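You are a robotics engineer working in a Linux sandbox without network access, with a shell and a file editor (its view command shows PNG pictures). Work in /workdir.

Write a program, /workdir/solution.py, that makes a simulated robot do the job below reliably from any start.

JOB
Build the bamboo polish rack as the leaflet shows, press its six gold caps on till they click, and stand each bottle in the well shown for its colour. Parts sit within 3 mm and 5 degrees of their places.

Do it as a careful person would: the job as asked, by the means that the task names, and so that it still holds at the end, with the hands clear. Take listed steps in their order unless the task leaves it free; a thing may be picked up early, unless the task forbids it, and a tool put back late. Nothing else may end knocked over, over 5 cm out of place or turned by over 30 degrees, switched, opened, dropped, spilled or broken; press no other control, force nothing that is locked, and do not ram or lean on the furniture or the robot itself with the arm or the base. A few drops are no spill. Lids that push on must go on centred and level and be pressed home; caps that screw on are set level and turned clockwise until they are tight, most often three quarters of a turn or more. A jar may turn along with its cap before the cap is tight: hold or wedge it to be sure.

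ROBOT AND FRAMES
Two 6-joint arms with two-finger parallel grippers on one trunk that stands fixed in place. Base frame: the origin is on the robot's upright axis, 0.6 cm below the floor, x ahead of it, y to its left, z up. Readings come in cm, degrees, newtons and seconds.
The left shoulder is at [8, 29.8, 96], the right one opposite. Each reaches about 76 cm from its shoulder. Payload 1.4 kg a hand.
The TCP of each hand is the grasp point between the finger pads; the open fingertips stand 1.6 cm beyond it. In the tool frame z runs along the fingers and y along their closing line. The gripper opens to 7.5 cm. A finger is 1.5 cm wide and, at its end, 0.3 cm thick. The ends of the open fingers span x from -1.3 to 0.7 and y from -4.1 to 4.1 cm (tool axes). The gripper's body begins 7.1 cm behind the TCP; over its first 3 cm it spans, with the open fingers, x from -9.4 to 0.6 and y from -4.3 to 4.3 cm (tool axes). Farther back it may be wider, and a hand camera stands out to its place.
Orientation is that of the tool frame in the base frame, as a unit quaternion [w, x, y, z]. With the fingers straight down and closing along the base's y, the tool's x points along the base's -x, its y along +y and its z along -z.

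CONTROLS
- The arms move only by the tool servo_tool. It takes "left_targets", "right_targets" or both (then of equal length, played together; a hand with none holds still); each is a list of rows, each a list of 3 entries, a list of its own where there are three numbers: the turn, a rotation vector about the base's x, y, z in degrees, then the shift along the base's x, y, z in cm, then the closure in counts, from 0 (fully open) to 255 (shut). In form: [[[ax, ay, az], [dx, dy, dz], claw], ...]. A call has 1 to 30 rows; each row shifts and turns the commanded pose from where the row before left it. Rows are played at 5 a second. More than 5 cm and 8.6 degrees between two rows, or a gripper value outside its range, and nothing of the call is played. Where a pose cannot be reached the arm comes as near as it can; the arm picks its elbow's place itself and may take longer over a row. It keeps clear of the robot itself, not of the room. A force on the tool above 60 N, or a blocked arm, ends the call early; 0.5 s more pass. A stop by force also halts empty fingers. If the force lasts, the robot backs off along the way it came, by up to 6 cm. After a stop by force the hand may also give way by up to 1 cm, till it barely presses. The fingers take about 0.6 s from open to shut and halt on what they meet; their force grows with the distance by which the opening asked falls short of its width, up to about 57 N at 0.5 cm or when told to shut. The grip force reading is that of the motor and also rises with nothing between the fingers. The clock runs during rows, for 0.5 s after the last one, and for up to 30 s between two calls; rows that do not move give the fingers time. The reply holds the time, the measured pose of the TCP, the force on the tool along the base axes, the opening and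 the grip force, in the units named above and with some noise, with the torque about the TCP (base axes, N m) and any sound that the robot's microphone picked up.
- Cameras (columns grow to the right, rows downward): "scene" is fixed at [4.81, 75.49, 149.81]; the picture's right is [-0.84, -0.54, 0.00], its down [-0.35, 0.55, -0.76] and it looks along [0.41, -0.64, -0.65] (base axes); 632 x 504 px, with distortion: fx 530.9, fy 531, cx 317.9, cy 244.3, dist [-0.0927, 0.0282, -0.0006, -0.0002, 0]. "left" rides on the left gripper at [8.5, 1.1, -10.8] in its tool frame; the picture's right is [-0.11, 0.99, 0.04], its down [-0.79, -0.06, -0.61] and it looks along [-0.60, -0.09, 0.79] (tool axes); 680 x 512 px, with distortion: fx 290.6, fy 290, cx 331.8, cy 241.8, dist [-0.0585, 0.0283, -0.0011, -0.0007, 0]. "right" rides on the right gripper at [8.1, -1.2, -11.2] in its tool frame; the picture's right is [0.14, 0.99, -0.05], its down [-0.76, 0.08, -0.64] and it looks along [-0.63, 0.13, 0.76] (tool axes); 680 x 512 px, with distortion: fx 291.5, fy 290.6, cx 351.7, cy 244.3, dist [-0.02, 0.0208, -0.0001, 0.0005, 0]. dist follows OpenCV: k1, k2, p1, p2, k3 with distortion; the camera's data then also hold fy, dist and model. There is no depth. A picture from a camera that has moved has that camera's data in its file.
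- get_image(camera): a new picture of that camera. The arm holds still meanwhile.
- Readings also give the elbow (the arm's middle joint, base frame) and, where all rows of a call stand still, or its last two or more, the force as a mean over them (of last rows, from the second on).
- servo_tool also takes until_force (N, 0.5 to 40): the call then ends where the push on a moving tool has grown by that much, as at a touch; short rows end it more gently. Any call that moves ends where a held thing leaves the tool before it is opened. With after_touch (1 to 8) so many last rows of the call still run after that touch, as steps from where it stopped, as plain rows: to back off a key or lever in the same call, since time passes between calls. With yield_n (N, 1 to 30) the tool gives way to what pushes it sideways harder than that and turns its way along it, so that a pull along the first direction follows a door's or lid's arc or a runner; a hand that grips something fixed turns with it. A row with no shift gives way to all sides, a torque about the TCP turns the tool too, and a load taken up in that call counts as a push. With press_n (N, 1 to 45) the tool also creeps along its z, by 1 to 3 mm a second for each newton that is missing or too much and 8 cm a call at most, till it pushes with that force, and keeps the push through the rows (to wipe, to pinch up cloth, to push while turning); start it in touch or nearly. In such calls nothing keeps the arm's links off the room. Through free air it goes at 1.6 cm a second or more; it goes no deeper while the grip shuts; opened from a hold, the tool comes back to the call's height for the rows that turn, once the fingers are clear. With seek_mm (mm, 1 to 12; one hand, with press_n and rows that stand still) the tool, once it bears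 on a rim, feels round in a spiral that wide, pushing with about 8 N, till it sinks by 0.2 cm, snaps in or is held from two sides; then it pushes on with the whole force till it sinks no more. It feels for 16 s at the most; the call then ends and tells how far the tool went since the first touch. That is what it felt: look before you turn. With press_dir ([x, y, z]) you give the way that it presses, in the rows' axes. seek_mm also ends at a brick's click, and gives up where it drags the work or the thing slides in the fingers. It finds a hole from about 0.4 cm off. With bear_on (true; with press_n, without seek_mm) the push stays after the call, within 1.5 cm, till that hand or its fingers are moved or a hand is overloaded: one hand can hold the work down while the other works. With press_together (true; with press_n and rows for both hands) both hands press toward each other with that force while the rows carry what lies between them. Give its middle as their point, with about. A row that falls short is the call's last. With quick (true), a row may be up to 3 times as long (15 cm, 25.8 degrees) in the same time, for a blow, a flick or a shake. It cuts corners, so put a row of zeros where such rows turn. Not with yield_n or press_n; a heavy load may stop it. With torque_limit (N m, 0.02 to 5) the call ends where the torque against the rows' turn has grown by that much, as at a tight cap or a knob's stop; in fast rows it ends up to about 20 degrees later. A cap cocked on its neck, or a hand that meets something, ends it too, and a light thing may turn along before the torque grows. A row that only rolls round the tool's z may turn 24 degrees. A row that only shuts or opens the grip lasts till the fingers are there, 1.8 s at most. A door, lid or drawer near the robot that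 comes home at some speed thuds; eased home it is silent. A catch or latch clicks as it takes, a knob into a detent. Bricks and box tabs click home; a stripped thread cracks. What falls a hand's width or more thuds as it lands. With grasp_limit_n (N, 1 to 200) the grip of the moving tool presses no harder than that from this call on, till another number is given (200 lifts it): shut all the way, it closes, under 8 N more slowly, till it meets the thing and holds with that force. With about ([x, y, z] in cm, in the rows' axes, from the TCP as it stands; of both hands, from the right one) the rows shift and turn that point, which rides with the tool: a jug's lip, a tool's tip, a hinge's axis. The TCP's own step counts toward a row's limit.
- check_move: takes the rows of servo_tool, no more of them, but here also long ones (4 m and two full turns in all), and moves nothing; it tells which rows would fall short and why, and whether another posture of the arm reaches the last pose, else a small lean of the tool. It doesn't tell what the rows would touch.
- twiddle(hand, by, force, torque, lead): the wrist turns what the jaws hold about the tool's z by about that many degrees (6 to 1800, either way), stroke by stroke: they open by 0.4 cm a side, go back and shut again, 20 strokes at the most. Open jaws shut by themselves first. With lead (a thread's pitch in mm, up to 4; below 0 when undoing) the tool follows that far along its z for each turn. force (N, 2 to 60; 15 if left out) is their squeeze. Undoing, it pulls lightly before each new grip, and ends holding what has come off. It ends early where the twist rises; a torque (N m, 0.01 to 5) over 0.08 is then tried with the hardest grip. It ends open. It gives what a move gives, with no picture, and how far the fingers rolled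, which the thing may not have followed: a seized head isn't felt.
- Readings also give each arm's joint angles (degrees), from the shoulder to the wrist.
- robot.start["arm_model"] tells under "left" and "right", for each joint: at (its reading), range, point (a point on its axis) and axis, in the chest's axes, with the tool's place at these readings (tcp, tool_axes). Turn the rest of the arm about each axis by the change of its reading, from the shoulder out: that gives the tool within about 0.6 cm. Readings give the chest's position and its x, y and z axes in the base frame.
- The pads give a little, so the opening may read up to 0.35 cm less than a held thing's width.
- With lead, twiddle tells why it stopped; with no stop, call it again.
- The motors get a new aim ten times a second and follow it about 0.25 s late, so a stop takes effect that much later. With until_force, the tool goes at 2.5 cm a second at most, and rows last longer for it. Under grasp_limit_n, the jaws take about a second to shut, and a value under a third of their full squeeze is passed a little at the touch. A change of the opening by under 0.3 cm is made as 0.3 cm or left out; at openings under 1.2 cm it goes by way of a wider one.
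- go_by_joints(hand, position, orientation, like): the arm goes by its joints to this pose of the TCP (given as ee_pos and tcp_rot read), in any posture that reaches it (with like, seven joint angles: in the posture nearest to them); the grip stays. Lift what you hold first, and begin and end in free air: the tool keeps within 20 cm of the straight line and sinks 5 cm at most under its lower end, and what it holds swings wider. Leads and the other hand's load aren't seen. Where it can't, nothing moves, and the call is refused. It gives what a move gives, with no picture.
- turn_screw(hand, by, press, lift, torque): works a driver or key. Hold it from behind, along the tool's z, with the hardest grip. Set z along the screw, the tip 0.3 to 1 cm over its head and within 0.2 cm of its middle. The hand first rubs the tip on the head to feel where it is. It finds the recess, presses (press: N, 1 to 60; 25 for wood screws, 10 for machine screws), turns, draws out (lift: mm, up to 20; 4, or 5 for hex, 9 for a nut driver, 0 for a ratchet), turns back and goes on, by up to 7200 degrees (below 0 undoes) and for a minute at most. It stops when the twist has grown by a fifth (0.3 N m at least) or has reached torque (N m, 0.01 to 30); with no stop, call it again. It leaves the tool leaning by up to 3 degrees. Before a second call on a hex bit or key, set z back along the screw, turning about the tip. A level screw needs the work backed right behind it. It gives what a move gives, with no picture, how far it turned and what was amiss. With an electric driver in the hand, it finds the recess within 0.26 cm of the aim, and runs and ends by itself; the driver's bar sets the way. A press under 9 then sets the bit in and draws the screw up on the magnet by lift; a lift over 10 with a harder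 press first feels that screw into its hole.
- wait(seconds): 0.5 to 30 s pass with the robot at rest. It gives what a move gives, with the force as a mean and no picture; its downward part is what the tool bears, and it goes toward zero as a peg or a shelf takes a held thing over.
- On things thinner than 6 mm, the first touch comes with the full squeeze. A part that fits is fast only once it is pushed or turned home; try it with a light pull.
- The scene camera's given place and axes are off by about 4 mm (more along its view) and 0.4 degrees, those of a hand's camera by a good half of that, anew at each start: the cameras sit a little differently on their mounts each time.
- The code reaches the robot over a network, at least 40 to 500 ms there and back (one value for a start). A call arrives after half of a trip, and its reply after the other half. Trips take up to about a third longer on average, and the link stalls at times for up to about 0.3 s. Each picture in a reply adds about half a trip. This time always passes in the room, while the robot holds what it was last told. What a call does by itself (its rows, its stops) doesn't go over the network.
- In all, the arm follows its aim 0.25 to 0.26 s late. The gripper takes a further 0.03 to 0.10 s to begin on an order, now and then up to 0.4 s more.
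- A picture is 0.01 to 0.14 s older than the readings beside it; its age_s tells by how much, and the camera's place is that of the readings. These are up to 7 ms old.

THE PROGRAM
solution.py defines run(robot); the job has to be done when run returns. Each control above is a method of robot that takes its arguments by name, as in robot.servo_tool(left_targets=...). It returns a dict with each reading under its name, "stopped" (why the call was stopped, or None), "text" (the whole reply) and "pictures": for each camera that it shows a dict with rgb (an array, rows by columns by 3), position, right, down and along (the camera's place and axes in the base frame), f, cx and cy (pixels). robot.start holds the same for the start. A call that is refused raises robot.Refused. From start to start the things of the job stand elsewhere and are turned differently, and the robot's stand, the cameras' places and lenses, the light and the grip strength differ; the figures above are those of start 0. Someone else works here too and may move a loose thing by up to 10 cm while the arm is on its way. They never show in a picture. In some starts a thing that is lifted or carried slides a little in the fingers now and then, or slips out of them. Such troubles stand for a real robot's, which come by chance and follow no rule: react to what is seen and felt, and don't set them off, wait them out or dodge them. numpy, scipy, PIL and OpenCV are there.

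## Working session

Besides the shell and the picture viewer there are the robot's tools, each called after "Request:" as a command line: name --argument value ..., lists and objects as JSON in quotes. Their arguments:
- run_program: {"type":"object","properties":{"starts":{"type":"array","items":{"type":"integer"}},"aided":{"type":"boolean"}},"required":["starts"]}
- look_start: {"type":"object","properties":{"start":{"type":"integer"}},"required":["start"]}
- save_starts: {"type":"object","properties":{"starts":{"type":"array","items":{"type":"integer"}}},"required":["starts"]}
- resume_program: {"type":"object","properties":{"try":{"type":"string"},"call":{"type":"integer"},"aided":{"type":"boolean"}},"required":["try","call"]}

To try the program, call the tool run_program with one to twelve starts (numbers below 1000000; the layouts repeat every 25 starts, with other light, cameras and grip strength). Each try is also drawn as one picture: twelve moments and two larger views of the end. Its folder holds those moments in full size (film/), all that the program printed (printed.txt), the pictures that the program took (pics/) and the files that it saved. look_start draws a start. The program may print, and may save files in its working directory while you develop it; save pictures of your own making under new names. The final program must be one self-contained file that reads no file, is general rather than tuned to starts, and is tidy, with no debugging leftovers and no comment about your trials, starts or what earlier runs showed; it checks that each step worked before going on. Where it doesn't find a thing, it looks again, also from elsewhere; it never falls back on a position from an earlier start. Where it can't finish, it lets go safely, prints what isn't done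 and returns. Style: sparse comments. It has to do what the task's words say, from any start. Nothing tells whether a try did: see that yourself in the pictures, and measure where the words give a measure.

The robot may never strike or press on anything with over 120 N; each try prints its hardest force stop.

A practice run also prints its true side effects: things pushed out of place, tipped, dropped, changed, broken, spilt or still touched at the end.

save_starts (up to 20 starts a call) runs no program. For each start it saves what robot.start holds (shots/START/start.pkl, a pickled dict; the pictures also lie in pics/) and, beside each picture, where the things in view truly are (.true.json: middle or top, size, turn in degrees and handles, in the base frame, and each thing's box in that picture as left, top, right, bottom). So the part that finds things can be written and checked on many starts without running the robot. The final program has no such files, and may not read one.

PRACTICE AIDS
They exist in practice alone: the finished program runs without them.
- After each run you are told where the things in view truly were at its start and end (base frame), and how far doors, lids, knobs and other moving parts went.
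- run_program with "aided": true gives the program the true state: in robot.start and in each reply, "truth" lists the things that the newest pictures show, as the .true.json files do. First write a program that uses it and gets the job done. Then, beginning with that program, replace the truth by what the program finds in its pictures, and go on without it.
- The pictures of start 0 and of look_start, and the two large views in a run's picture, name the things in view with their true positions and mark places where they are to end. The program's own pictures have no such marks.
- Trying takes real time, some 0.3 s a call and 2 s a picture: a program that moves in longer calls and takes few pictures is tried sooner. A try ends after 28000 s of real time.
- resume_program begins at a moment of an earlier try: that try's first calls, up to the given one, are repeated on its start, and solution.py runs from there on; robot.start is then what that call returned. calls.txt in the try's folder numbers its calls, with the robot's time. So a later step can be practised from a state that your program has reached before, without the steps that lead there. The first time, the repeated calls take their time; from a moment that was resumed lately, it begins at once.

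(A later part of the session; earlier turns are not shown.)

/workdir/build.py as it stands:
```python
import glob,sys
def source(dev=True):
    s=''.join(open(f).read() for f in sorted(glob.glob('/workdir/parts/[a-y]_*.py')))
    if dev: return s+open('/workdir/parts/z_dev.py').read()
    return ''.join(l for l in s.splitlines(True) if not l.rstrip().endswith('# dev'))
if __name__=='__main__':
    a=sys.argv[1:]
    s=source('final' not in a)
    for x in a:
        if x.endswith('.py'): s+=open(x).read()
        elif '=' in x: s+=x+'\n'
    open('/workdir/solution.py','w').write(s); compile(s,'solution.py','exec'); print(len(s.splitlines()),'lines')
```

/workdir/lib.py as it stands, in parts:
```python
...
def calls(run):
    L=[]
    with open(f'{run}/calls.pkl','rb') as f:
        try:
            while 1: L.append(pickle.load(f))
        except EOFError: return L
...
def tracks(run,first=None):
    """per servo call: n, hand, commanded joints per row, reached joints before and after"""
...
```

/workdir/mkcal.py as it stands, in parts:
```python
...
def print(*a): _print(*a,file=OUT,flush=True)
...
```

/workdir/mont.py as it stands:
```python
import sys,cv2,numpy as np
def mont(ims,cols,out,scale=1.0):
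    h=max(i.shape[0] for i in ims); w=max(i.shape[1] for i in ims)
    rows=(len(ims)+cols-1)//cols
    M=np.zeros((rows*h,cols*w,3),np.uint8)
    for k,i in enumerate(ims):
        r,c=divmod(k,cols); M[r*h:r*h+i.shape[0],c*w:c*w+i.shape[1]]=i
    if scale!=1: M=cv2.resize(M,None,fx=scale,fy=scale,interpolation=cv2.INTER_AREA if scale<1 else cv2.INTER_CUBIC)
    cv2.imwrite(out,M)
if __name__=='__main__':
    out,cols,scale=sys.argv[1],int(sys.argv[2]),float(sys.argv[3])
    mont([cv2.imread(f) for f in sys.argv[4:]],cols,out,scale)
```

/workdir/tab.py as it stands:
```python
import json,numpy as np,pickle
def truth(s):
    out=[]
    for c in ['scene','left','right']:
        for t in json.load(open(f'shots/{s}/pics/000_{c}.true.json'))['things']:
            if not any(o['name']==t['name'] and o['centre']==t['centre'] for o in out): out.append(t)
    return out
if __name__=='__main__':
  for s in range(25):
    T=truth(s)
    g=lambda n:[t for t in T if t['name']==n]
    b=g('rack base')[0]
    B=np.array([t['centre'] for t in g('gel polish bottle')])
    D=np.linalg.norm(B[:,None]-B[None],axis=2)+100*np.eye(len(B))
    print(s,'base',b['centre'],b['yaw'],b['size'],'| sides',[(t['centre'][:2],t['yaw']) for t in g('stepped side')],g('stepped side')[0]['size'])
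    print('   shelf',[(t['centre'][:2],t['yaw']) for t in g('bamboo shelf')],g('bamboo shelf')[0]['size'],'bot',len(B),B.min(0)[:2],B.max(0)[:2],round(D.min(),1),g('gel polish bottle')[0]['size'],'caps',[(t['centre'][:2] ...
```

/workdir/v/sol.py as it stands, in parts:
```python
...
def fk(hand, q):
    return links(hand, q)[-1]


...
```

```bash
cd /workdir && cat parts/e_leaflet.py parts/g_survey.py; cat lib.py log.sh ed.py ov.py
```

```text
# ---------------------------------------------------------------- the leaflet

PLAN_CORNERS = np.array([(-1, 1, 0), (1, 1, 0), (1, -1, 0), (-1, -1, 0)]) * (4.1, 3.13, 0)


def brown_quads(view):
    """Corners of four-sided brown patches: top left, top right, bottom right, bottom left."""
    brown = cv2.morphologyEx((view.paint("wood") > 0).astype(np.uint8), cv2.MORPH_CLOSE, np.ones((3, 3)))
    for contour in cv2.findContours(brown, cv2.RETR_LIST, cv2.CHAIN_APPROX_NONE)[0]:
        if cv2.contourArea(contour) < 500:
            continue
        hull = cv2.convexHull(contour)
        corners = cv2.approxPolyDP(hull, 0.04 * cv2.arcLength(hull, True), True)[:, 0].astype(np.float32)
        if len(corners) != 4 or not 0.9 < cv2.contourArea(contour) / cv2.contourArea(corners) < 1.15:
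            continue
        rim = contour[:, 0] + 4 * unit(contour[:, 0] - corners.mean(0))
        if np.mean(view.at(view.paint("wood"), rim) < 0) < 0.93:
            continue
        if cv2.contourArea(corners, True) < 0:
            corners = corners[::-1]
        rise = (unit(view.rays(corners)) @ view.pose[:3, :3].T)[:, 2]
        yield np.roll(corners, -np.argmax(rise + np.roll(rise, -1)), 0)


class Plan:
    """A sighting of the leaflet's view from above: its pose, and the nine colours from the back row to the front."""

    def __init__(self, view, corners):
        square = np.float32([(0, 0), (236, 0), (236, 180), (0, 180)])
        flat = cv2.warpPerspective(view.rgb, cv2.getPerspectiveTransform(corners, square), (237, 181), flags=cv2.INTER_CUBIC)
        y, x = np.mgrid[-24:25, -24:25]
        radius = np.hypot(x, y)
        rim, wood = np.abs(radius - 15.5) < 2, (np.abs(radius - 22) < 2) & (np.abs(y) < 18)
        red = np.log(flat[..., 0] + 4.0)
        contrast = cv2.filter2D(red, -1, wood / wood.sum() - rim / rim.sum())
        rings, self.tones = [], []
        for row, column in itertools.product((37, 90, 143), (66, 118, 170)):
            window = contrast[row - 6:row + 7, column - 6:column + 7]
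            down, right = np.array(np.unravel_index(window.argmax(), window.shape)) - 6 + (row, column)
            rings.append(window.max())
            self.tones.append(tone_of(flat[down - 24:down + 25, right - 24:right + 25][radius < 11].mean(0)) - view.grey)
        self.clarity = min(rings)
        self.pixels = cv2.contourArea(corners)
        _, turn, offset = cv2.solvePnP(PLAN_CORNERS, view.rays(corners)[:, :2].copy(), np.eye(3), None, flags=cv2.SOLVEPNP_IPPE)
        self.pose = view.pose @ pose(cv2.Rodrigues(turn)[0], offset[:, 0])


def tone_of(rgb):
    r, g, b = np.log(np.asarray(rgb, float) + 4)
    return np.array([r - g, g - b, max(r, g, b)])


def find_plans(views):
    plans = [Plan(view, corners) for view in views for corners in brown_quads(view)]
    plans = [plan for plan in plans if plan.clarity > 0.1 and plan.pose[0, 2] < -0.6 and 1 < plan.pose[2, 3] < 14]
    return sorted(plans, key=lambda plan: -plan.clarity * plan.pixels ** 0.5)


def bottle_tone(world, bottle, views):
    """The colour of a bottle's body, from the side that each view faces."""
    T = world.place_of(bottle)
    placed = [(thing.shape, world.place_of(thing)) for thing in world.standing()]
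    around = np.vstack([ring((0, 0, z), 1.4, 24)[:, :3] for z in (1.0, 1.5, 2.0, 2.5)])
    points = apply(T, around * world.scale)
    tones = []
    for view in views:
        eye = view.pose[:3, 3]
        facing = (unit(around * (1, 1, 0)) @ T[:3, :3].T * unit(eye - points)).sum(1) > 0.3
        uv = view.pixels(points[facing & ~world.hidden(points, eye, placed)])
        uv = uv[view.at(view.clear, uv)]
        if len(uv) > 8 and np.linalg.norm(eye - T[:3, 3]) < 55:
            tones.append(tone_of(np.median(view.at(view.rgb, uv), 0)) - view.grey)
    return np.median(tones, 0) if tones else None


def colour_features(tones):
    """Hue and saturation as a point in a disc, and how pale the colour is; alike for print and paint."""
    red, yellow, light = np.array(tones).T
    rgb = np.exp(np.c_[red, 0 * red, -yellow])
    rgb /= rgb.max(1, keepdims=True)
    hue = unit(np.c_[rgb @ (1, -0.5, -0.5), rgb @ (0, 0.866, -0.866)])
    saturation = 1 - rgb.min(1)
    saturation /= np.median(saturation)
    pale = light + np.log(rgb.mean(1))
    return np.c_[hue * np.minimum(saturation / 0.6, 1)[:, None], 0.4 * saturation, 0.15 * (pale - pale.mean()) / pale.std()]


def match_colours(shown, painted):
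    """For each colour on the leaflet, the index of the bottle that has it."""
    cost = ((colour_features(shown)[:, None] - colour_features(painted)) ** 2).sum(2)
    return linear_sum_assignment(cost)[1]


# ---------------------------------------------------------------- looking over the table

TABLE_AREA = (14, 86, -66, 70)
KIT = {SHELF: 3, SIDE: 2, BOTTLE: 9, CAP: 6}
# Azimuth and heading (both toward the middle), radius and tilt of the hand.
SURVEY = {"left": [(0, 0, 17, 10), (0, -30, 21, 20), (-30, 15, 21, 20), (-28, 45, 32, 20), (8, 70, 40, 12),
                   (14, 5, 43, 20), (30, 30, 41, 10), (48, 0, 36, 5), (35, 45, 29, 5), (10, 10, 24, 0)],
          "right": [(0, 0, 26, 0), (10, -45, 38, 10), (3, -10, 43, 20), (3, 45, 38, 10),
                    (14, 5, 43, 20), (30, 30, 41, 10), (48, 0, 36, 5), (35, 45, 29, 5)]}
# Distance, tilt, swing and roll of closer looks.
CLOSE_LOOKS = [(27, 0, 0, 55), (28, 22, -40, 0), (28, 25, 0, 0), (28, 22, 40, 0), (27, 0, 0, -55)]


def spots_in(area, step):
    return lattice(np.arange(area[0], area[1], step), np.arange(area[2], area[3], step), [0])


def level(T, height=None):
    return pose(rz(yaw_of(T)), (T[0, 3], T[1, 3], T[2, 3] if height is None else height))


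class Bench:
    """The two arms and what they know of the table."""

    def __init__(self, robot):
        start = robot.start
        brackets = {hand: inv(read_pose(start, hand)) @ camera_pose(start["pictures"][hand]) for hand in SIGN}
        self.world = World(brackets, table_height=74.5)
        self.arms = {hand: Arm(robot, self.world, hand) for hand in SIGN}
        self.base = self.room = None

    def use(self, hand):
        """Hands the middle of the table to one arm."""
        for arm in self.arms.values():
            if arm.hand != hand:
                arm.park()
        return self.arms[hand]

    def sweep(self, hand, turn=0.0):
        arm, inward, views = self.use(hand), -SIGN[hand], []
        arm.grip(FULL_OPENING)
        for azimuth, heading, radius, tilt in SURVEY[hand]:
            place = mount_of(hand) + rz(inward * (azimuth + turn)) @ (radius, 0, 3)
            arm.travel(np.clip(ik(hand, pose(tool_rot(inward * (heading - 2 * turn), tilt), place)), LOW_LIMIT, HIGH_LIMIT))
            views.append(arm.snap())
        return views

    def learn_table_colour(self, views):
        spots = lattice(np.arange(32, 52), np.arange(-35, 35), [0])
        for hand in SIGN:
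            tones = []
            for view in views:
                if view.hand == hand:
                    self.world.locate(view)
                    uv = view.pixels(spots)
                    tones.append(view.at(view.tones(), uv[view.at(view.clear, uv)]))
            tones, grey = np.vstack(tones), np.zeros(3)
            for tint in (0.3, 0.2, 0.12):
                grey = np.median(tones[np.linalg.norm((tones - grey)[:, :2], axis=1) < tint], 0)
            self.world.grey[hand] = grey
        for view in views:
            self.world.locate(view)

    def find_base(self, views):
        """Finds the base with arms that are not yet calibrated, and calibrates both on it."""
        world, best = self.world, {}
        for view in views:
            world.locate(view)
            for T, score in world.search(BASE, [view], BASE.rests, 1, spots_in((25, 70, -35, 35), 1.0), (3, 3, 4, 1, 1, 1), (0.7, 0.45)):
                score += 0.5 * view.at(view.clear, view.pixels(apply(T, BASE.skin))).mean()
                if score > best.get(view.hand, [1.3])[0]:
                    best[view.hand] = score, level(T, 0), view
        note("base", [(round(s, 2), T[:3, 3]) for s, T, _ in best.values()])  # dev
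        if len(best) < 2:
            return False
        for _, T, first in sorted(best.values(), key=lambda sighting: -sighting[0]):
            self.base = self.base or world.add(BASE, T if T[0, 1] > 0 else T @ pose(rz(180)), on_table(2, 4))
            for view in sorted(views, key=lambda view: np.abs(view.q - first.q).sum()):
                if view.hand == first.hand:
                    world.observe(view)
        return True

    def find_kit(self, views):
        world = self.world
        self.find_leaflet(views)
        for shape, count in KIT.items():
            missing = count - len(world.all(shape))
            if not missing:
                continue
            for view in views:
                world.locate(view)
            cells = spots_in(TABLE_AREA, 0.4)
            if not shape.period:
                self.map_table(views)
                cells = cells[self.room_at(cells) > -2.5]
            for T, score in world.search(shape, views, shape.rests[:1], missing, cells, least=(0.3, 0.47 if shape is CAP else 0.55)):
                note("found", shape.name, T[:3, 3], round(yaw_of(T)), round(score, 2))  # dev
                thing = world.add(shape, level(T, shape.rests[0][2, 3] * world.scale), on_table(0.3, 2))
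                if shape is SIDE:
                    thing.in_holder = True
                    world.loosen(thing, np.array([0.5, 0.5, 0, 0, 0, 0.05]))
            if shape in (SIDE, CAP):
                world.fade(2)
                for view in views:
                    world.observe(view)
        return all(len(world.all(shape)) == count for shape, count in KIT.items())

    def map_table(self, views):
        """For each centimetre of the table, the distance to its edge or to anything that isn't of the kit."""
        world = self.world
        xs, ys = np.arange(*TABLE_AREA[:2]), np.arange(*TABLE_AREA[2:])
        cells = lattice(xs, ys, [0])
        placed = [(thing.shape, world.place_of(thing)) for thing in world.standing()]
        bare, other = np.zeros((2, len(cells)))
        for view in views:
            world.locate(view)
            known = view.cover([apply(inv(view.pose) @ T, hull * world.scale) for shape, T in placed for hull in shape.hulls], 3)
            votes = view.votes("table", cells, ~known)
            bare, other = bare + (votes > 0), other + (votes < 0)
        free = bare > 0.5 * other
        for shape, T in placed:
            if shape is not SIDE:
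                free |= shape.distance(apply(inv(T), cells) / world.scale) < 1.5
        free = np.pad(ndimage.median_filter(free.reshape(len(xs), len(ys)), 3), 1)
        patches = ndimage.label(ndimage.binary_opening(free, np.ones((3, 3))))[0]
        free &= ndimage.binary_dilation(patches == np.bincount(patches[patches > 0]).argmax(), iterations=2)
        self.room = np.where(free, ndimage.distance_transform_edt(free) - 0.5, 0.5 - ndimage.distance_transform_edt(~free))[1:-1, 1:-1]

    def room_at(self, points):
        return ndimage.map_coordinates(self.room, (points[:, :2] - TABLE_AREA[::2]).T, order=1, cval=-5)

    def find_leaflet(self, views):
        for view in views:
            self.world.locate(view)
        plans = find_plans(views)[:3]
        self.world.furniture = [(LEAFLET, plan.pose) for plan in plans[:1]]
        return plans

    def read_leaflet(self, views):
        """The nine colours that the leaflet shows, or None."""
        plans = self.find_leaflet(views)
        for ways in ([(24, 30), (22, 35, 15), (24, 25, -15)], [(30, 40), (30, 20, 20), (26, 30, -20)]):
            target = plans[0].pose[:3, 3] if plans else self.base.local[:3, 3] + (12, 0, 10)
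            views = views + self.use("right").look_at(target, ways)
            plans = self.find_leaflet(views)
            if len(plans) == 3 and plans[0].clarity > 0.25:
                break
        return np.median([plan.tones for plan in plans], 0) if plans else None

    def survey(self):
        """Finds the kit, and gives the bottles in the leaflet's order."""
        world, views = self.world, []
        for turn in (0, 6, -5):
            views = views[-18:] + self.sweep("left", turn) + self.sweep("right", turn)
            keep("sweep", self, views)  # dev
            if not world.grey:
                self.learn_table_colour(views)
            if (self.base or self.find_base(views)) and self.find_kit(views):
                break
        else:
            raise Trouble("the whole kit wasn't found")
        self.map_table(views)
        rightmost = min(apply(thing.local, thing.shape.skin)[:, 1].min() for thing in world.things)
        world.right_limit = min(-43, rightmost - 7)
        painted = [bottle_tone(world, bottle, views) for bottle in world.all(BOTTLE)]
        shown = self.read_leaflet(views)
        if shown is None or any(tone is None for tone in painted):
            raise Trouble("the colours couldn't be read")
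        for bottle, tone in zip(world.all(BOTTLE), painted):
            bottle.colour = tone
        for hand in ("right", "left"):
            self.use(hand).look_at(self.base.local[:3, 3], CLOSE_LOOKS)
        self.shown = shown  # dev
        return [world.all(BOTTLE)[k] for k in match_colours(shown, painted)]
import build,pickle,time,glob,json,os,sys
open('/workdir/v/sol.py','w').write(build.source()); sys.path.insert(0,'/workdir/v')
import sol
from sol import *
from mont import mont
from tab import truth
np.set_printoptions(precision=2,suppress=True,linewidth=170)
def calls(run):
    L=[]
    with open(f'{run}/calls.pkl','rb') as f:
        try:
            while 1: L.append(pickle.load(f))
        except EOFError: return L
_P={}
def picfile(run,n,c=None):
    if n==0: return f'{run}/pics/000_{c}.png'
    if run not in _P:
        N=[c[0] for c in calls(run) if c[1]=='get_image']
        _P[run]=dict(zip(N,sorted(glob.glob(f'{run}/pics/*.png'),key=lambda f:int(os.path.basename(f).split('_')[0]))[-len(N):]))
    return _P[run][n]
def withpics(run,n,r):
    return dict(r,pictures={c:dict(p,rgb=cv2.imread(picfile(run,n,c))[...,::-1].copy()) for c,p in r['pictures'].items()})
class Replay:
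    class Refused(Exception): pass
    def __init__(s,run,n=0):
        s.run=run; s.L={c[0]:c for c in calls(run)}; DEV['n']=n; s.start=withpics(run,n,s.L[n][3]) if n==0 else s.L[n][3]
    def __getattr__(s,name):
        def call(**kw):
            DEV['n']+=1; n,nm,k,r=s.L[DEV['n']]; assert nm==name,(n,nm,name)
            return withpics(s.run,n,r)
        return call
def topmap(b,z=5):
    w=b.world; r=np.clip(b.room,-1,6); im=cv2.resize(np.where(r>0,120+r*15,30).astype(np.uint8),None,fx=z,fy=z,interpolation=0); im=np.dstack([im]*3)
    P=lambda p:((p[:,[1,0]]-(TABLE_AREA[2],TABLE_AREA[0])+.5)*z).astype(np.int32)
    for sh,T in w.furniture: cv2.polylines(im,[cv2.convexHull(P(apply(T,sh.hulls[0])))],True,(0,0,255))
    for t in w.standing():
        c={'base':(60,150,220),'side':(20,70,140),'shelf':(80,190,240),'cap':(0,255,255),'bottle':(200,0,200)}[t.shape.name]
        for h in t.shape.hulls: cv2.fillConvexPoly(im,cv2.convexHull(P(apply(w.place_of(t),h*w.scale))),c)
    return im[::-1,::-1].copy()
def swatch(tones):
    t=np.array(tones); c=np.exp(np.c_[-t[:,1],0*t[:,0],t[:,0]]); c=c/c.max(1,keepdims=True)*np.exp(t[:,2:])*130
    return cv2.resize(np.clip(c,0,255).astype(np.uint8).reshape(3,3,3),None,fx=25,fy=25,interpolation=0)
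def tracks(run,first=None):
    """per servo call: n, hand, commanded joints per row, reached joints before and after"""
    C=(calls(first[0])[:first[1]+1] if first else [])+calls(run)[1 if first else 0:]; cmd={h:read_pose(C[0][3],h) for h in SIGN}; last=C[0][3]; out=[]
    for n,name,kw,r in C[1:]:
        if name!='servo_tool': continue
        for h in SIGN:
            if h+'_targets' in kw:
                Q=[ik(h,cmd[h])]
                for a,d,c in kw[h+'_targets']: cmd[h]=pose(rot(a)@cmd[h][:3,:3],cmd[h][:3,3]+d); Q.append(ik(h,cmd[h]))
                if all(q is not None for q in Q): out.append((n,h,np.array(Q),ik(h,read_pose(last,h)),ik(h,read_pose(r,h))))
        last=r
    return out
def viewof(run,n,w,width=None):
    C={c[0]:c for c in calls(run)}; r=withpics(run,n,C[n][3]); h,p=next(iter(r['pictures'].items()))
    k=n
    while C[k][1]=='get_image': k-=1
    v=View(h,p,ik(h,camera_pose(p)@inv(w.brackets[h])),C[k][3][h+'_grip_width']); w.locate(v); return v
def crop(im,c,z,r=(340,256)):
    im=cv2.copyMakeBorder(im,r[1],r[1],r[0],r[0],0); x,y=np.clip((np.array(c)*z).astype(int),0,(680*z,512*z)); return im[y:y+2*r[1],x:x+2*r[0]]
#!/bin/bash
d=$(ls -d /workdir/runs/${1:-[0-9]}* | tail -1); echo $d; grep -v " found " $d/out.txt | cut -c1-${W:-170} | tail -${2:-100}
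import glob
def sub(a,b,n=1):
    F=[f for f in glob.glob('/workdir/parts/*.py') if a in open(f).read()]
    c=sum(open(f).read().count(a) for f in F)
    assert c==n or (n is None and c), (c,a[:80])
    for f in F:
        s=open(f).read(); open(f,'w').write(s.replace(a,b))
def between(a,b,new):
    F=[f for f in glob.glob('/workdir/parts/*.py') if a in open(f).read()]; assert len(F)==1,(F,a)
    s=open(F[0]).read(); assert s.count(a)==1,a; i=s.index(a); j=s.index(b,i+len(a)) if b else len(s)
    open(F[0],'w').write(s[:i]+new+s[j:])
import sys,cv2,glob
from mont import mont
run=glob.glob('runs/'+sys.argv[1]+'*')[0]
N=sys.argv[2:]
mont([cv2.imread(f'{run}/ov/{int(n):03d}.jpg') for n in N],2 if len(N)<5 else 3,'v/m.png')
```

View /workdir/start0/pics/000_scene.png

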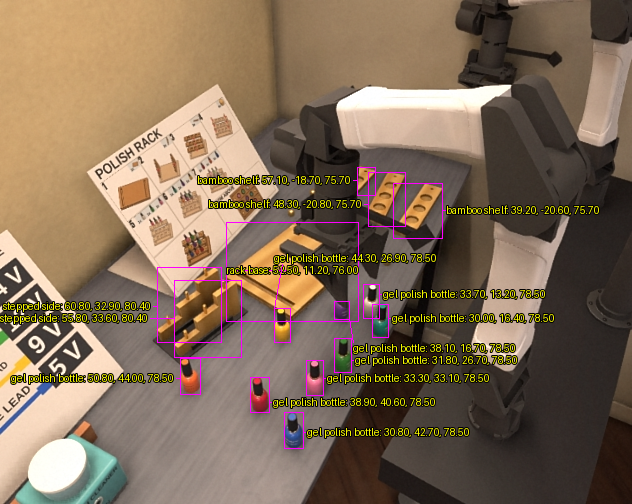

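```bash
cd /workdir && ls runs | tail -8; ls runs/027*/ runs/027*/state; cat x_cal.py; cat x_press.py; W=170 ./log.sh 027 120 | grep -v -e trim -e resnap | sed 's/np.float64//g; s/asked.*//'
```

```text
020_start10
021_start10
022_start10
023_start10
024_start10
025_start10
026_start10
027_start10
runs/027_start10/:
calls.pkl
calls.txt
film
film.png
out.txt
ov
pics
printed.txt
solution.py
state

runs/027_start10/state:
236_step.pkl
250_fit.pkl
284_step.pkl
296_fit.pkl
307_step.pkl
321_fit.pkl
356_step.pkl
368_fit.pkl
404_step.pkl
def run(robot):
    robot = Recorder(robot, 236); job, = load('/workdir/runs/026_start10/state/236_step.pkl', robot); w = job.world; s = w.scale
    def fit(fitting, s):
        tip = (PEG_HEIGHT - SHELF_TOP) * s; arm = fitting.arm
        clicks = arm.clicks
        fitting.then(3, offset=(0, -0.15, tip)).then(2, force=(0, 0, -1.5))
        fitting.then(4, offset=(0, 0.1, tip - 0.2), force=(0, 1.5, -1.5))
        fitting.then(6, turn=(0, 0, 0), offset=(0, 0, tip - 0.6), force=(0, 0.3, -1.5)).go()
        for k in range(3):
            for force in (8, 14, 20, 26):
                fitting.then(2, offset=(0, 0, .1), force=(0, 0, -force)).go()
                if arm.clicks > clicks: break
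            arm.snap()
            fitting.then(6, force=(0, 0, -1)).go(); arm.snap()
            if arm.clicks > clicks: break
            fitting.then(3, offset=(0, 0, 0.45), force=(0, 0, 0)).go(); arm.snap()
            fitting.then(3, offset=(0, 0, 0.15), force=(0, 0, -1.5)).go()
        return True
    FITS[CAP] = cap_entry, fit
    DEV['stop'] = 10
    job.build()
def run(robot):
    robot = Recorder(robot, 45); b, order = load('/workdir/runs/013_start5/state/045_survey.pkl', robot); w = b.world
    arm = b.arms['left']
    for local, tilt in (((-6, 0, 1.7), 12), ((4, 2, 1.7), 25)):
        p = apply(b.base.local, np.array(local) * w.scale); o = p - mount_of('left'); h = np.arctan2(o[1], o[0]) / RAD
        R = tool_rot(h, tilt); T = pose(R, p - R @ (0, 0, 1.65))
        note('reach', np.hypot(*o[:2]), arm.joints(T))
        arm.claw = 255; arm.travel(arm.joints(raised(T, 3))); arm.slide(raised(T, 1)); arm.slide(raised(T, .2))
        last = 0
        try:
            for F in (2, 5, 10, 20, 30, 40, 20, 0):
                aims = [arm.pushing(T, -UP * f, p) for f in np.linspace(last, F, 6)[1:]]; last = F
                arm.play(aims + aims[-1:] * 2)
                note(F, 'force', arm.reply['left_force'], 'off', twist_of(inv(T) @ arm.tool()), 'cmd', arm.command[:3, 3] - fk('left', arm.q)[:3, 3])
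        except Trouble as e: note(e)
        arm.slide(raised(T, 4)); arm.look()
        note(b.base.local[:3, 3])
/workdir/runs/027_start10
[236] CARRY cap (2, -1) right tilt 24 [0.   0.   0.99] 0.04 0.17 True
[241]   grip 1.4 1.51 55.6
[243]   fit cap16:0.92
[245]   fit cap16:0.77
[247]   fit cap16:0.92
[251]   at [ 0.14  0.24 -0.11] [0.05 0.18 0.03] F [-2.6, -2.0, -0.5] 
[252]   at [-0.44 -0.33 -0.01] [ 0.02  0.1  -0.15] F [3.8, 3.4, 6.6] 
[253]   at [-0.67 -0.03 -0.22] [ 0.08 -0.03 -0.42] F [-1.0, 0.2, 12.4] 
[254]   at [-1.05 -0.49 -0.14] [ 0.08 -0.28 -0.64] F [1.6, -0.1, 16.3] 
[255]   at [-1.51 -1.    0.1 ] [ 0.23 -0.44 -1.02] F [1.1, 0.6, 21.5] 
[257]   at [-0.05  0.29 -0.34] [-0.1   0.17  0.04] F [-4.3, -2.7, 0.2] 
[259]   at [-0.33  0.11 -0.32] [0.01 0.14 0.49] F [-1.4, -0.7, -1.1] 
[261]   at [-0.23  0.16 -0.32] [0.03 0.03 0.02] F [-2.0, -1.8, 0.2] 
[262]   at [-0.45  0.1  -0.19] [-0.07 -0.11 -0.23] F [1.2, -0.1, 7.9] 
[263]   at [-0.76 -0.27 -0.22] [-0.04 -0.23 -0.42] F [1.8, 2.3, 12.2] 
[264]   at [-0.91 -0.46  0.11] [ 0.03 -0.41 -0.69] F [-1.8, -1.6, 16.5] 
[265]   at [-1.44 -0.74 -0.25] [ 0.28 -0.46 -1.06] F [-0.2, 0.9, 22.2] 
[267]   at [-0.07  0.36 -0.07] [-0.04  0.04 -0.  ] F [-5.1, -4.9, 0.6] 
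[269]   at [-0.29  0.26 -0.31] [-0.04  0.06  0.54] F [-6.8, -6.0, -1.4] 
[271]   at [-0.23  0.15 -0.22] [0.02 0.11 0.02] F [2.7, 2.7, 2.5] 
[272]   at [-0.63  0.13 -0.06] [ 0.05  0.05 -0.22] F [0.7, 0.1, 7.7] 
[273]   at [-1.03 -0.3  -0.08] [ 0.16 -0.1  -0.44] F [-3.3, -2.7, 10.8] 
[274]   at [-1.15 -0.55 -0.13] [ 0.17 -0.26 -0.67] F [1.0, 1.9, 17.5] 
[275]   at [-1.69 -0.96  0.13] [ 0.34 -0.41 -1.05] F [-1.2, -0.2, 21.8] 
[277]   at [-0.5   0.38 -0.12] [-0.04  0.07  0.01] F [-5.5, -5.2, 0.1] 
[279]   at [-0.46  0.28 -0.18] [0.02 0.16 0.33] F [1.1, 2.5, -0.4] 
[281]   at [-0.37  0.35 -0.29] [-0.01  0.09  0.03] F [2.7, 2.1, 2.5] 
[284]   seated [-0.34  0.29 -0.36 -0.1   0.13  0.01] 0.77
[284] CARRY cap (1, -1) right tilt 12 [0.   0.   0.91] 0.06 0.49 True
[286]   retrack False ['cap'] 0.83 0.93
[289]   grip 1.36 1.51 55.7
[291]   fit cap15:0.80
[293]   fit cap15:0.60
[295]   fit cap15:0.80
[297]   at [0.53 0.18 0.  ] [0.06 0.26 0.15] F [1.5, 2.8, 1.1] 
[298]   at [ 0.07 -0.09  0.08] [ 0.04  0.17 -0.09] F [-2.8, -2.6, 5.7] 
[299]   at [-0.05  0.02  0.08] [ 0.02  0.12 -0.24] F [1.9, 2.0, 14.3] 
[300]   at [-0.28 -0.03  0.3 ] [ 0.01 -0.03 -0.43] F [1.5, 2.4, 17.6] 
[301] TEXT ['heard: snap']
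[301]   at [-0.48 -0.18  0.4 ] [-0.04 -0.19 -0.71] F [-1.6, -2.1, 21.9] 
[303]   at [0.17 0.15 0.1 ] [0.04 0.18 0.  ] F [-3.9, -3.9, -0.6] 
[307]   retrack False ['cap'] 0.89 0.89
[307]   fit cap16:0.31
[307]   seated [ 0.11  0.09  0.17  0.01  0.15 -0.05] 0.81
[307] CARRY cap (1, 1) right tilt 12 [0.   0.   0.91] 0.07 0.35 True
[314]   grip 1.4 1.51 55.5
[316]   fit cap18:0.50
[318]   fit cap18:0.80
[320]   fit cap18:0.80
[322]   at [ 0.65 -0.41  0.13] [0.16 0.21 0.03] F [-5.4, -2.3, 0.9] 
[323]   at [ 0.17 -0.24  0.25] [ 0.05  0.08 -0.03] F [2.7, 1.4, 6.3] 
[324]   at [-0.07 -0.24  0.12] [ 0.12  0.06 -0.2 ] F [-1.3, 0.0, 11.2] 
[325]   at [-0.4  -0.51  0.22] [ 0.14 -0.01 -0.31] F [-0.1, -0.3, 15.5] 
[326]   at [-0.38 -0.54  0.34] [ 0.1  -0.14 -0.44] F [-1.4, 0.1, 20.9] 
[329]   at [0.13 0.   0.26] [0.09 0.14 0.13] F [-1.5, -0.7, -2.1] 
[331]   at [ 0.26 -0.11  0.25] [0.04 0.16 0.54] F [0.7, 0.5, -0.4] 
[333]   at [ 0.02 -0.01  0.25] [0.09 0.01 0.04] F [-0.1, 0.0, 2.3] 
[334]   at [-0.09 -0.01  0.13] [ 0.11  0.01 -0.04] F [1.5, 1.1, 7.1] 
[335]   at [-0.06 -0.25  0.12] [ 0.11 -0.03 -0.2 ] F [1.5, 1.7, 14.1] 
[336]   at [-0.39 -0.28  0.11] [ 0.11 -0.12 -0.31] F [-0.6, -1.8, 16.0] 
[337]   at [-0.51 -0.4   0.11] [ 0.19 -0.19 -0.47] F [-0.2, -0.3, 22.3] 
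[339]   at [ 0.03 -0.02  0.25] [0.05 0.03 0.07] F [-0.2, -0.3, 2.8] 
[341]   at [0.14 0.   0.14] [0.05 0.1  0.53] F [1.5, 1.2, -1.0] 
[343]   at [-0.19 -0.13  0.01] [0.11 0.03 0.06] F [-0.7, -1.2, 1.2] 
[344]   at [-0.31 -0.13  0.01] [ 0.17  0.02 -0.07] F [-2.1, -1.5, 5.8] 
[345]   at [-0.27 -0.38  0.11] [ 0.15 -0.05 -0.18] F [-1.3, 0.1, 10.6] 
[346]   at [-0.4  -0.27  0.11] [ 0.12 -0.12 -0.3 ] F [-2.5, -1.4, 16.2] 
[347]   at [-0.62 -0.53  0.22] [ 0.17 -0.16 -0.42] F [-1.4, -1.6, 20.4] 
[349]   at [-0.09 -0.02  0.25] [0.06 0.   0.07] F [-3.1, -2.2, 2.0] 
[351]   at [ 0.15  0.02 -0.08] [0.04 0.07 0.48] F [-0.4, 0.5, -0.3] 
[353]   at [ 0.03  0.01 -0.09] [0.09 0.01 0.06] F [-1.1, -0.4, 0.8] 
[356]   fit cap14:0.38
[356]   seated [-0.05 -0.11  0.13  0.02  0.13  0.09] 0.92
[356] CARRY cap (0, -1) right tilt 12 [0.   0.   0.91] 0.06 0.51 True
[361]   grip 1.35 1.51 55.0
[363]   fit cap19:0.80
[365]   fit cap19:0.90
[367]   fit cap19:1.00
[369]   at [ 0.41  0.31 -0.13] [0.02 0.19 0.03] F [-2.0, -2.5, -0.4] 
[370]   at [-0.14 -0.1   0.05] [ 0.01  0.13 -0.12] F [0.2, 2.5, 7.9] 
[371]   at [-0.47 -0.26  0.14] [ 0.01  0.   -0.29] F [1.2, 1.8, 13.8] 
[372]   at [-0.67 -0.28  0.13] [-0.05 -0.23 -0.47] F [-2.8, -2.8, 17.9] 
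[373]   at [-0.77 -0.39  0.  ] [-0.04 -0.22 -0.65] F [-1.5, -1.1, 22.3] 
[375]   at [-0.07  0.38 -0.03] [-0.    0.17  0.12] F [5.2, 5.8, 1.3] 
[377]   at [-0.06  0.37  0.08] [-0.05  0.12  0.33] F [1.6, 1.7, -0.1] 
[379]   at [ 0.06  0.51 -0.13] [-0.06  0.06  0.07] F [1.3, 2.5, 1.5] 
[380]   at [-0.14  0.25 -0.04] [-0.05 -0.   -0.17] F [0.4, 1.0, 9.7] 
[381]   at [-0.26  0.11  0.07] [-0.04 -0.02 -0.29] F [1.6, 1.6, 12.6] 
[382]   at [-0.45 -0.26  0.14] [ 0.01 -0.09 -0.49] F [-1.9, -1.3, 18.8] 
[383]   at [-0.66 -0.39  0.12] [ 0.14 -0.28 -0.78] F [1.1, 1.1, 24.0] 
[385]   at [ 0.08  0.27 -0.03] [-0.06  0.09  0.07] F [0.1, -0.2, 1.3] 
[387]   at [-0.03  0.14  0.07] [-0.08  0.07  0.39] F [3.5, 5.1, -1.2] 
[389]   at [-0.03  0.16 -0.16] [-0.02  0.13  0.04] F [-0.9, -0.8, 2.8] 
[390]   at [-0.26 -0.    0.06] [-0.02  0.01 -0.15] F [-1.3, -1.8, 6.7] 
[391]   at [-0.47 -0.15  0.15] [-0.04 -0.05 -0.29] F [-1.4, -1.2, 12.6] 
[392]   at [-0.46 -0.14  0.04] [-0.02 -0.1  -0.44] F [1.2, 2.6, 18.2] 
[393]   at [-0.77 -0.42  0.23] [ 0.09 -0.38 -0.76] F [1.9, 2.2, 23.3] 
[395]   at [-0.06  0.38 -0.03] [-0.03  0.1   0.08] F [1.0, 2.4, 2.1] 
[397]   at [-0.04  0.15 -0.05] [0.01 0.15 0.42] F [0.3, -0.1, -1.3] 
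[401]   at [-0.05  0.25  0.07] [-0.01  0.07  0.03] F [0.2, 1.4, 1.9] 
[404]   seated [-0.04  0.32  0.08 -0.01  0.05  0.05] 0.5
```

```bash
cd /workdir && for r in 018 021 022 023 024 025 026; do echo == $r; grep -E "CARRY cap|TEXT|fit cap|seated|Error|Trouble" runs/${r}_*/out.txt | cut -c1-130 | tail -12; sed -n '/^def run(robot)/,$p' runs/${r}_*/solution.py | head -${N:-22} | cut -c1-220; done
```

```text
== 018
[122]   seated [-0.29  0.31 -0.22 -0.03 -0.04 -0.01] 0.92
[139]   seated [ 0.34  0.46  0.07  0.02 -0.04 -0.08] 0.89
[173]   seated [ 0.43  0.   -0.22  0.2  -0.08 -0.1 ] 0.88
[173] CARRY cap (2, -1) right tilt 24 [0.   0.   0.99] 0.04 0.16 True
[193]   seated [-0.35  0.12  0.15 -0.02  0.02  0.13] 0.94
def run(robot):
    DEV['stop'] = STOP
    try:
        if STATE:
            robot = Recorder(robot, int(os.path.basename(STATE).split('_')[0])); job = load('/workdir/runs/' + STATE, robot)[0]
        else:
            robot = Recorder(robot); job = Job(robot); job.bottles = job.bench.survey()
        job.build()
    except Exception: note(traceback.format_exc()); print('FAIL')
    keep('end', job)
    note('time', time.time() - DEV['t0'], time.process_time())
STOP=6
STATE="017_start10/state/103_step.pkl"
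== 021
[144]   fit cap18:0.38
[159]   seated [ 0.06  0.39  0.16  0.06  0.01 -0.07] 0.88
[161]   fit cap18:0.38
[176]   seated [-0.09  0.54  0.09 -0.01  0.05 -0.08] 0.88
[195]   seated [-0.07  0.21  0.06  0.04  0.12 -0.  ] 0.87
[195] CARRY cap (2, -1) right tilt 24 [0.   0.   0.99] 0.04 0.24 True
[202]   fit cap16:1.00
[204]   fit cap16:0.83
[206]   fit cap16:0.92
[218] TEXT ['stops so far: 1', 'stopped in row 2 (right hand): the arm was blocked (hand on something outside); the commanded pose
    raise Trouble(f"the {self.hand} arm was stopped: {self.reply['stopped']}")
<run_path>.Trouble: the right arm was stopped: stopped in row 2 (right hand): the arm was blocked (hand on something outside); the
def run(robot):
    DEV['stop'] = STOP
    try:
        if STATE:
            robot = Recorder(robot, int(os.path.basename(STATE).split('_')[0])); job = load('/workdir/runs/' + STATE, robot)[0]
        else:
            robot = Recorder(robot); job = Job(robot); job.bottles = job.bench.survey()
        job.build()
    except Exception: note(traceback.format_exc()); print('FAIL')
    keep('end', job)
    note('time', time.time() - DEV['t0'], time.process_time())
== 022
def run(robot):
    robot = Recorder(robot, 207); job, place, stop, fitting = load('/workdir/runs/021_start10/state/207_fit.pkl', robot); w = job.world; s = w.scale; arm = stop.arm; cap = arm.held
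    tip = (PEG_HEIGHT - SHELF_TOP) * s
    fitting.then(3, offset=(0, -0.15, tip)).then(2, force=(0, 0, -1.5))
    fitting.then(4, offset=(0, 0.1, tip - 0.2), force=(0, 1.5, -1.5))
    fitting.then(6, turn=(0, 0, 0), offset=(0, 0, tip - 0.6), force=(0, 0.3, -1.5)).go()
    job.release(arm, job.bench.base, stop.hold, stop.height); arm.look()
    note(twist_of(inv(job.seat(place)) @ w.place_of(cap)))
    R = arm.tool()[:3, :3]
    arm.look_at(w.place_of(cap)[:3, 3], [(18, 50), (18, 70)])
    note(twist_of(inv(job.seat(place)) @ w.place_of(cap)))
    arm.grip(0)
    point = np.array([0.05, 0, 1.6])
    top = apply(w.place_of(cap), (0, 0, 1.55 * s)); T = pose(R, top - R @ point)
    arm.travel(arm.joints(raised(T, 1))); arm.trim(0.1); arm.look()
    keep('press', job, place, cap)
    q = arm.joints(T); arm.slide(T)
    for F in (1, 3, 6, 10, 15, 20, 25, 30, 35, 40):
        arm.play([q] * 2, [arm.push_for(q, np.array([0, 0, -F]), point)] * 2)
        note(F, arm.reply['right_force'], apply(arm.tool(), point) - top, [(t['centre'], t['tilt']) for t in arm.reply['truth'] if t['centre'][2] > 82 and t['name'] in ('locking cap', 'bamboo shelf')], [k for k in arm.re
        if arm.clicks: break
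    arm.play([q] * 6, [arm.push_for(q, np.array([0, 0, -f]), point) for f in np.linspace(F, 0, 6)])
== 023
def run(robot):
    robot = Recorder(robot, 237); job, place, cap = load('/workdir/runs/022_start10/state/222_press.pkl', robot); w = job.world; s = w.scale; arm = job.bench.arms['right']
    arm.q = ik('right', camera_pose(robot.start['pictures']['right']) @ inv(w.brackets['right'])); arm.aim = arm.q; arm.command = fk('right', arm.q + arm.lag); arm.claw = arm.counts(4); arm.width = 4
    R = arm.tool()[:3, :3]; arm.slide(raised(arm.tool(), -1)); arm.look()
    T = pose(R, apply(w.place_of(cap), (0, 0, 1.0)) - PAD * R[:, 2])
    show = lambda: note(arm.width, arm.reply['right_force'], [(t['centre'], t['tilt']) for t in arm.reply['truth'] if t['name'] in ('stepped side', 'bamboo shelf')])
    arm.slide(T); arm.trim(0.1); arm.grip(0); show()
    for z in (0.4, 0.8, 1.2):
        arm.slide(raised(T, z)); show()
    arm.snap()
    if max(t['tilt'] for t in arm.reply['truth'] if t['name'] == 'bamboo shelf') > 1: return
    arm.slide(raised(T, 6))
    arm.glide([ik('right', pose(tool_rot(50, 100), (38, -2, 102)))])
    left = job.bench.arms['left']; left.grip(7.5)
    for h in (-110, -125):
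        R = tool_rot(h, 100); eye = apply(arm.tool(), (0, 0, 1)) - 24 * R @ (-np.sin(18 * RAD), 0, np.cos(18 * RAD))
        q = ik('left', raised(pose(R, eye - R @ w.bracket('left')[:3, 3]), w.x[0])); note(q)
    robot.get_image(camera='scene')
== 024
[212]   fit cap16:1.00
[215]   fit cap16:1.00
[217]   fit cap16:1.00
[219]   fit cap16:1.00
[221]   fit cap16:1.00
[223]   fit cap16:1.00
[225]   fit cap16:1.00
[227]   fit cap16:1.00
[229]   fit cap16:1.00
[236]   fit cap16:1.00
def run(robot):
    robot = Recorder(robot, 207); job, place, stop, fitting = load('/workdir/runs/021_start10/state/207_fit.pkl', robot); w = job.world; s = w.scale; arm = stop.arm; cap = arm.held
    tip = (PEG_HEIGHT - SHELF_TOP) * s
    def see():
        arm.look(); T = inv(job.seat(place)) @ arm.tool() @ cap.local
        note('   SEEN', T[:3, 3], [t['centre'] for t in arm.reply['truth'] if t['centre'][2] > 82 and t['name'] in ('locking cap', 'bamboo shelf')])
    fitting.then(6, turn=(0, 0, 0), offset=(0, 0, tip + 0.3)).go(); arm.trim(0.05); see()
    fitting.then(4, offset=(0, 0, 0.35)).go(); see()
    for f in (2, -2, 2, -2):
        fitting.then(4, force=(0, f, 0)).go(); see()
    fitting.then(4, force=(0, 0, 0)).go(); see()
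    for F in (1, 3, 6, 10, 14, 18, 22):
        fitting.then(3, offset=(0, 0, 0.1), force=(0, 0, -F)).go()
        if F < 4: see()
        if arm.clicks: break
    fitting.then(5, force=(0, 0, -1)).go(); see()
    keep('end', job, place, cap)
== 025
[201]   fit cap14:1.00
[203]   fit cap14:0.86
[205]   fit cap14:0.79
[214] TEXT ['heard: snap']
[219]   seated [-0.22 -0.06 -0.37 -0.02  0.1   0.02] 0.85
def run(robot):
    robot = Recorder(robot, 195); job, = load('/workdir/runs/021_start10/state/195_step.pkl', robot); w = job.world; s = w.scale
    cap = min(w.all(CAP), key=lambda t: np.linalg.norm(t.local[:2, 3] - (51.5, -21.4))); place = (CAP, 2, -1)
    pick, stop, final = job.planner.carry(cap, job.seat(place)); arm = pick.arm
    def show():
        T = w.place_of(cap, arm.tool()); c = apply(T, (0, 0, .775 * s)) + UP * w.x[0]
        note('   EST', c, 'seat', job.seat(place)[:3, 3] + UP * (w.x[0] + .775 * s), [(t['centre'], t['tilt'], t['foot_top_z']) for t in arm.reply['truth'] if t['centre'][2] > 82 or t['name'] == 'locking cap'])
    look = arm.look; go = Fitting.go
    job.look = lambda a: (look(), show())
    def go2(f):
        r = go(f); show(); return r
    Fitting.go = go2
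    def fit(fitting, s):
        tip = (PEG_HEIGHT - SHELF_TOP) * s
        fitting.then(3, offset=(0, -0.15, tip)).then(2, force=(0, 0, -1.5)).go()
        fitting.then(4, offset=(0, 0.1, tip - 0.2), force=(0, 1.5, -1.5)).go()
        fitting.then(6, turn=(0, 0, 0), offset=(0, 0, tip - 0.6), force=(0, 0.3, -1.5)).go()
        for force in (3, 6, 10, 15, 20, 25):
            fitting.then(2, force=(0, 0, -force)).go()
        fitting.then(6, force=(0, 0, -1)).go()
        return True
    FITS[CAP] = cap_entry, fit
== 026
[343] TEXT ["right hand out of reach, approached as far as the arm can: row 2 (row 2: the arm would meet the robot's body; short b
[344]   fit cap17:0.76
[345] TEXT ["right hand out of reach, approached as far as the arm can: row 1 (row 1: the arm would meet the robot's body; short b
[346] TEXT ["right hand out of reach, approached as far as the arm can: row 1 (row 1: the arm would meet the robot's body; short b
[347] TEXT ["right hand out of reach, approached as far as the arm can: row 1 (row 1: the arm would meet the robot's body; short b
[349] TEXT ["right hand out of reach, approached as far as the arm can: row 5 (row 5: the arm would meet the robot's body; short b
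[350] TEXT ["right hand out of reach, approached as far as the arm can: row 1 (row 1: the arm would meet the robot's body; short b
[351] TEXT ["right hand out of reach, approached as far as the arm can: row 1 (row 1: the arm would meet the robot's body; short b
[352] TEXT ["right hand out of reach, approached as far as the arm can: row 1 (row 1: the arm would meet the robot's body; short b
[353] TEXT ["right hand out of reach, approached as far as the arm can: row 1 (row 1: the arm would meet the robot's body; short b
[354] TEXT ["right hand out of reach, approached as far as the arm can: row 1 (row 1: the arm would meet the robot's body; short b
[359]   seated [29.79 10.07 -1.54 -6.36  5.84  8.61] None
def run(robot):
    robot = Recorder(robot, 195); job, = load('/workdir/runs/021_start10/state/195_step.pkl', robot); w = job.world; s = w.scale
    cap = min(w.all(CAP), key=lambda t: np.linalg.norm(t.local[:2, 3] - (51.5, -21.4))); place = (CAP, 2, 1)
    pick, stop, final = job.planner.carry(cap, job.seat(place)); arm = pick.arm
    def show():
        note('   TRUE', [(t['centre'], t['tilt']) for t in arm.reply['truth'] if t['centre'][2] > 82 or t['name'] == 'locking cap'])
    def fit(fitting, s):
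        tip = (PEG_HEIGHT - SHELF_TOP) * s
        if arm.held is cap:
            note(fitting.seat[:3, 3] + UP * (w.x[0] + .775 * s))
            for y in np.arange(-0.8, 0.81, 0.1):
                fitting.then(4, turn=(0, 0, 0), offset=(0, y, tip + 0.5), force=(0, 0, 0)).then(2)
                fitting.then(3, offset=(0, y, 0.2)).then(1, force=(0, 0, -1.5)).go(); show()
            fitting.then(3, offset=(0, 0, tip + .6), force=(0, 0, 0)).then(5, turn=(16, 0, 0), offset=(0, -.15, tip + .6)).go(); arm.trim(.1)
        clicks = arm.clicks
        fitting.then(3, offset=(0, -0.15, tip)).then(2, force=(0, 0, -1.5))
        fitting.then(4, offset=(0, 0.1, tip - 0.2), force=(0, 1.5, -1.5))
        fitting.then(6, turn=(0, 0, 0), offset=(0, 0, tip - 0.6), force=(0, 0.3, -1.5)).go()
        for force in (3, 8, 13, 18, 23, 28):
            fitting.then(2, force=(0, 0, -force)).go()
            if arm.held is cap: show()
            if arm.clicks > clicks: break
```

```bash
cd /workdir && grep "\[218\] TEXT" runs/021*/out.txt; cat > t31.py <<'E'
from lib import *
import sys
for run,lo,hi,first in (('runs/021_start10',208,219,None),):
    C={c[0]:c for c in calls(run)}
    for n,h,Q,q0,q1 in tracks(run,first):
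        if lo<=n<=hi:
            r=C[n][3]; print(n,len(Q)-1,'q',q1,'err',Q[-1]-q1,'dp',(fk(h,Q[-1])-fk(h,q1))[:3,3],r[h+'_force'],r['clock'])
E
python3 t31.py; ls runs; tail -22 runs/014*/out.txt | cut -c1-200
```

```text
[218] TEXT ['stops so far: 1', 'stopped in row 2 (right hand): the arm was blocked (hand on something outside); the commanded pose is now the measured one']
208 15 q [41.2  43.72 71.78 34.19 -5.14 -7.08] err [ 0.01  0.43 -0.05  0.92 -0.02  0.09] dp [-0.33 -0.25 -0.48] [2.3, 2.3, 0.5] 352.9
209 3 q [41.23 43.75 71.72 34.57 -5.24 -7.1 ] err [ 0.08  0.81  0.25  1.51 -0.13  0.19] dp [-0.74 -0.48 -1.06] [-0.6, -0.7, 1.2] 354.2
210 2 q [41.14 43.93 71.76 34.53 -5.45 -7.15] err [0.21 2.38 1.3  3.32 0.2  0.23] dp [-1.97 -1.53 -3.17] [-2.4, -2.4, 5.5] 355.4
211 2 q [41.26 44.21 71.67 34.43 -5.36 -6.78] err [ 0.11  3.86  2.5   5.19  0.23 -0.13] dp [-3.23 -2.81 -5.13] [3.2, 2.9, 11.2] 356.6
212 2 q [41.48 44.33 71.87 34.57 -5.46 -6.89] err [-0.07  5.49  3.4   6.83  0.45 -0.03] dp [-4.34 -4.1  -6.87] [-0.2, -1.0, 15.7] 357.8
213 2 q [41.32 44.5  72.12 34.43 -5.68 -6.74] err [ 0.11  7.07  4.24  8.73  0.8  -0.18] dp [-5.76 -5.27 -8.42] [1.2, 0.3, 19.8] 358.9
214 2 q [41.36 44.42 72.77 34.11 -5.78 -6.9 ] err [ 0.11  8.9   4.69 10.83  1.01 -0.02] dp [-7.09 -6.53 -9.81] [1.3, 1.3, 24.3] 360.2
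215 2 q [41.41 45.28 72.57 34.48 -5.57 -6.85] err [ 0.08  9.79  5.99 12.24  0.93 -0.07] dp [ -8.49  -7.78 -10.59] [2.1, 1.8, 26.6] 361.4
216 2 q [41.35 45.5  72.54 35.47 -5.11 -7.05] err [ 0.18 11.34  7.12 13.01  0.58  0.13] dp [ -9.89  -8.76 -11.59] [0.7, -0.1, 31.8] 362.6
217 2 q [41.5  45.56 72.79 35.49 -5.04 -6.93] err [ 0.06 13.02  7.97 14.76  0.63  0.01] dp [-11.29 -10.18 -12.51] [-1.1, -2.4, 34.5] 363.7
218 2 q [41.2  43.67 73.3  32.08 -5.52 -6.89] err [ 0.39 16.67  8.55 19.95  1.24 -0.03] dp [-14.1  -12.51 -15.32] [-5.3, -5.1, 0.4] 365.3
002_start1
004_start0
005_start1
005_start10
005_start4
007_start1
008_start1
009_start1
010_start0
010_start5
011_start0
011_start5
012_start1
012_start18
012_start5
013_start0
013_start1
013_start18
013_start5
014_start5
015_start10
016_start10
017_start10
018_start10
019_start10
020_start10
021_start10
022_start10
023_start10
024_start10
025_start10
026_start10
027_start10
[45] reach 47.67 [-16.79  52.55  74.92  38.72   0.84  -0.08]
[49] 2 force [0.4, -0.7, 2.9] off [-0.04 -0.24 -0.13 -0.04 -0.01 -0.02] cmd [-0.52  0.31 -0.98]
[50] 5 force [2.0, -1.3, 5.6] off [ 0.09 -0.15 -0.15 -0.   -0.03  0.03] cmd [-1.18  0.52 -1.89]
[51] 10 force [-2.9, 0.4, 10.5] off [ 0.35 -0.06 -0.06  0.05 -0.07  0.13] cmd [-2.35  0.9  -3.33]
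[52] 20 force [0.5, -0.7, 18.9] off [ 0.49  0.03  0.03  0.2  -0.08  0.32] cmd [-4.81  1.62 -6.01]
[53] 30 force [1.4, -0.6, 27.6] off [ 0.47  0.73  0.02  0.52 -0.08  0.63] cmd [-7.31  2.36 -8.24]
[54] 40 force [0.1, 1.3, 35.9] off [ 0.6   1.63  0.12  0.93 -0.2   1.16] cmd [-9.91  3.25 -9.95]
[55] 20 force [0.4, 0.2, 19.4] off [ 0.26  0.17 -0.05  0.17 -0.13  0.33] cmd [-4.82  1.68 -6.01]
[56] 0 force [-0.2, -0.4, 1.2] off [ 0.3  -0.29 -0.17 -0.04 -0.01 -0.07] cmd [-0.06  0.17 -0.38]
[58] [53.58 11.1   0.01]
[58] reach 55.11 [-23.39  57.29  67.94  27.69   0.87  -0.27]
[62] 2 force [0.1, 0.4, 3.1] off [-0.11  0.09  0.08 -0.13 -0.01 -0.13] cmd [-0.82  0.36 -1.54]
[63] 5 force [-0.5, 0.2, 6.6] off [-0.26  0.23 -0.14 -0.05  0.01 -0.08] cmd [-1.94  0.81 -2.9 ]
[64] 10 force [1.0, 0.6, 11.4] off [-0.23  0.34 -0.15  0.06  0.03  0.03] cmd [-3.93  1.64 -4.99]
[65] 20 force [-1.2, -0.2, 19.8] off [-0.2   0.94  0.05  0.44 -0.09  0.2 ] cmd [-7.96  3.49 -8.57]
[66] 30 force [1.6, -0.5, 26.5] off [-0.18  2.12  0.12  1.29 -0.11  0.82] cmd [-12.08   5.28 -10.72]
[67] 40 force [-0.1, -0.2, 35.7] off [ 0.01  2.46  0.16  1.55 -0.16  1.06] cmd [-16.66   7.29 -12.67]
[68] 20 force [-0.1, 0.1, 19.7] off [-0.35  0.85 -0.03  0.46  0.01  0.23] cmd [-7.99  3.39 -8.53]
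[69] 0 force [-2.6, 1.0, 0.6] off [-0.42 -0.1  -0.08 -0.1   0.06 -0.22] cmd [-0.03 -0.05 -0.61]
[71] [53.58 11.11  0.01]
```

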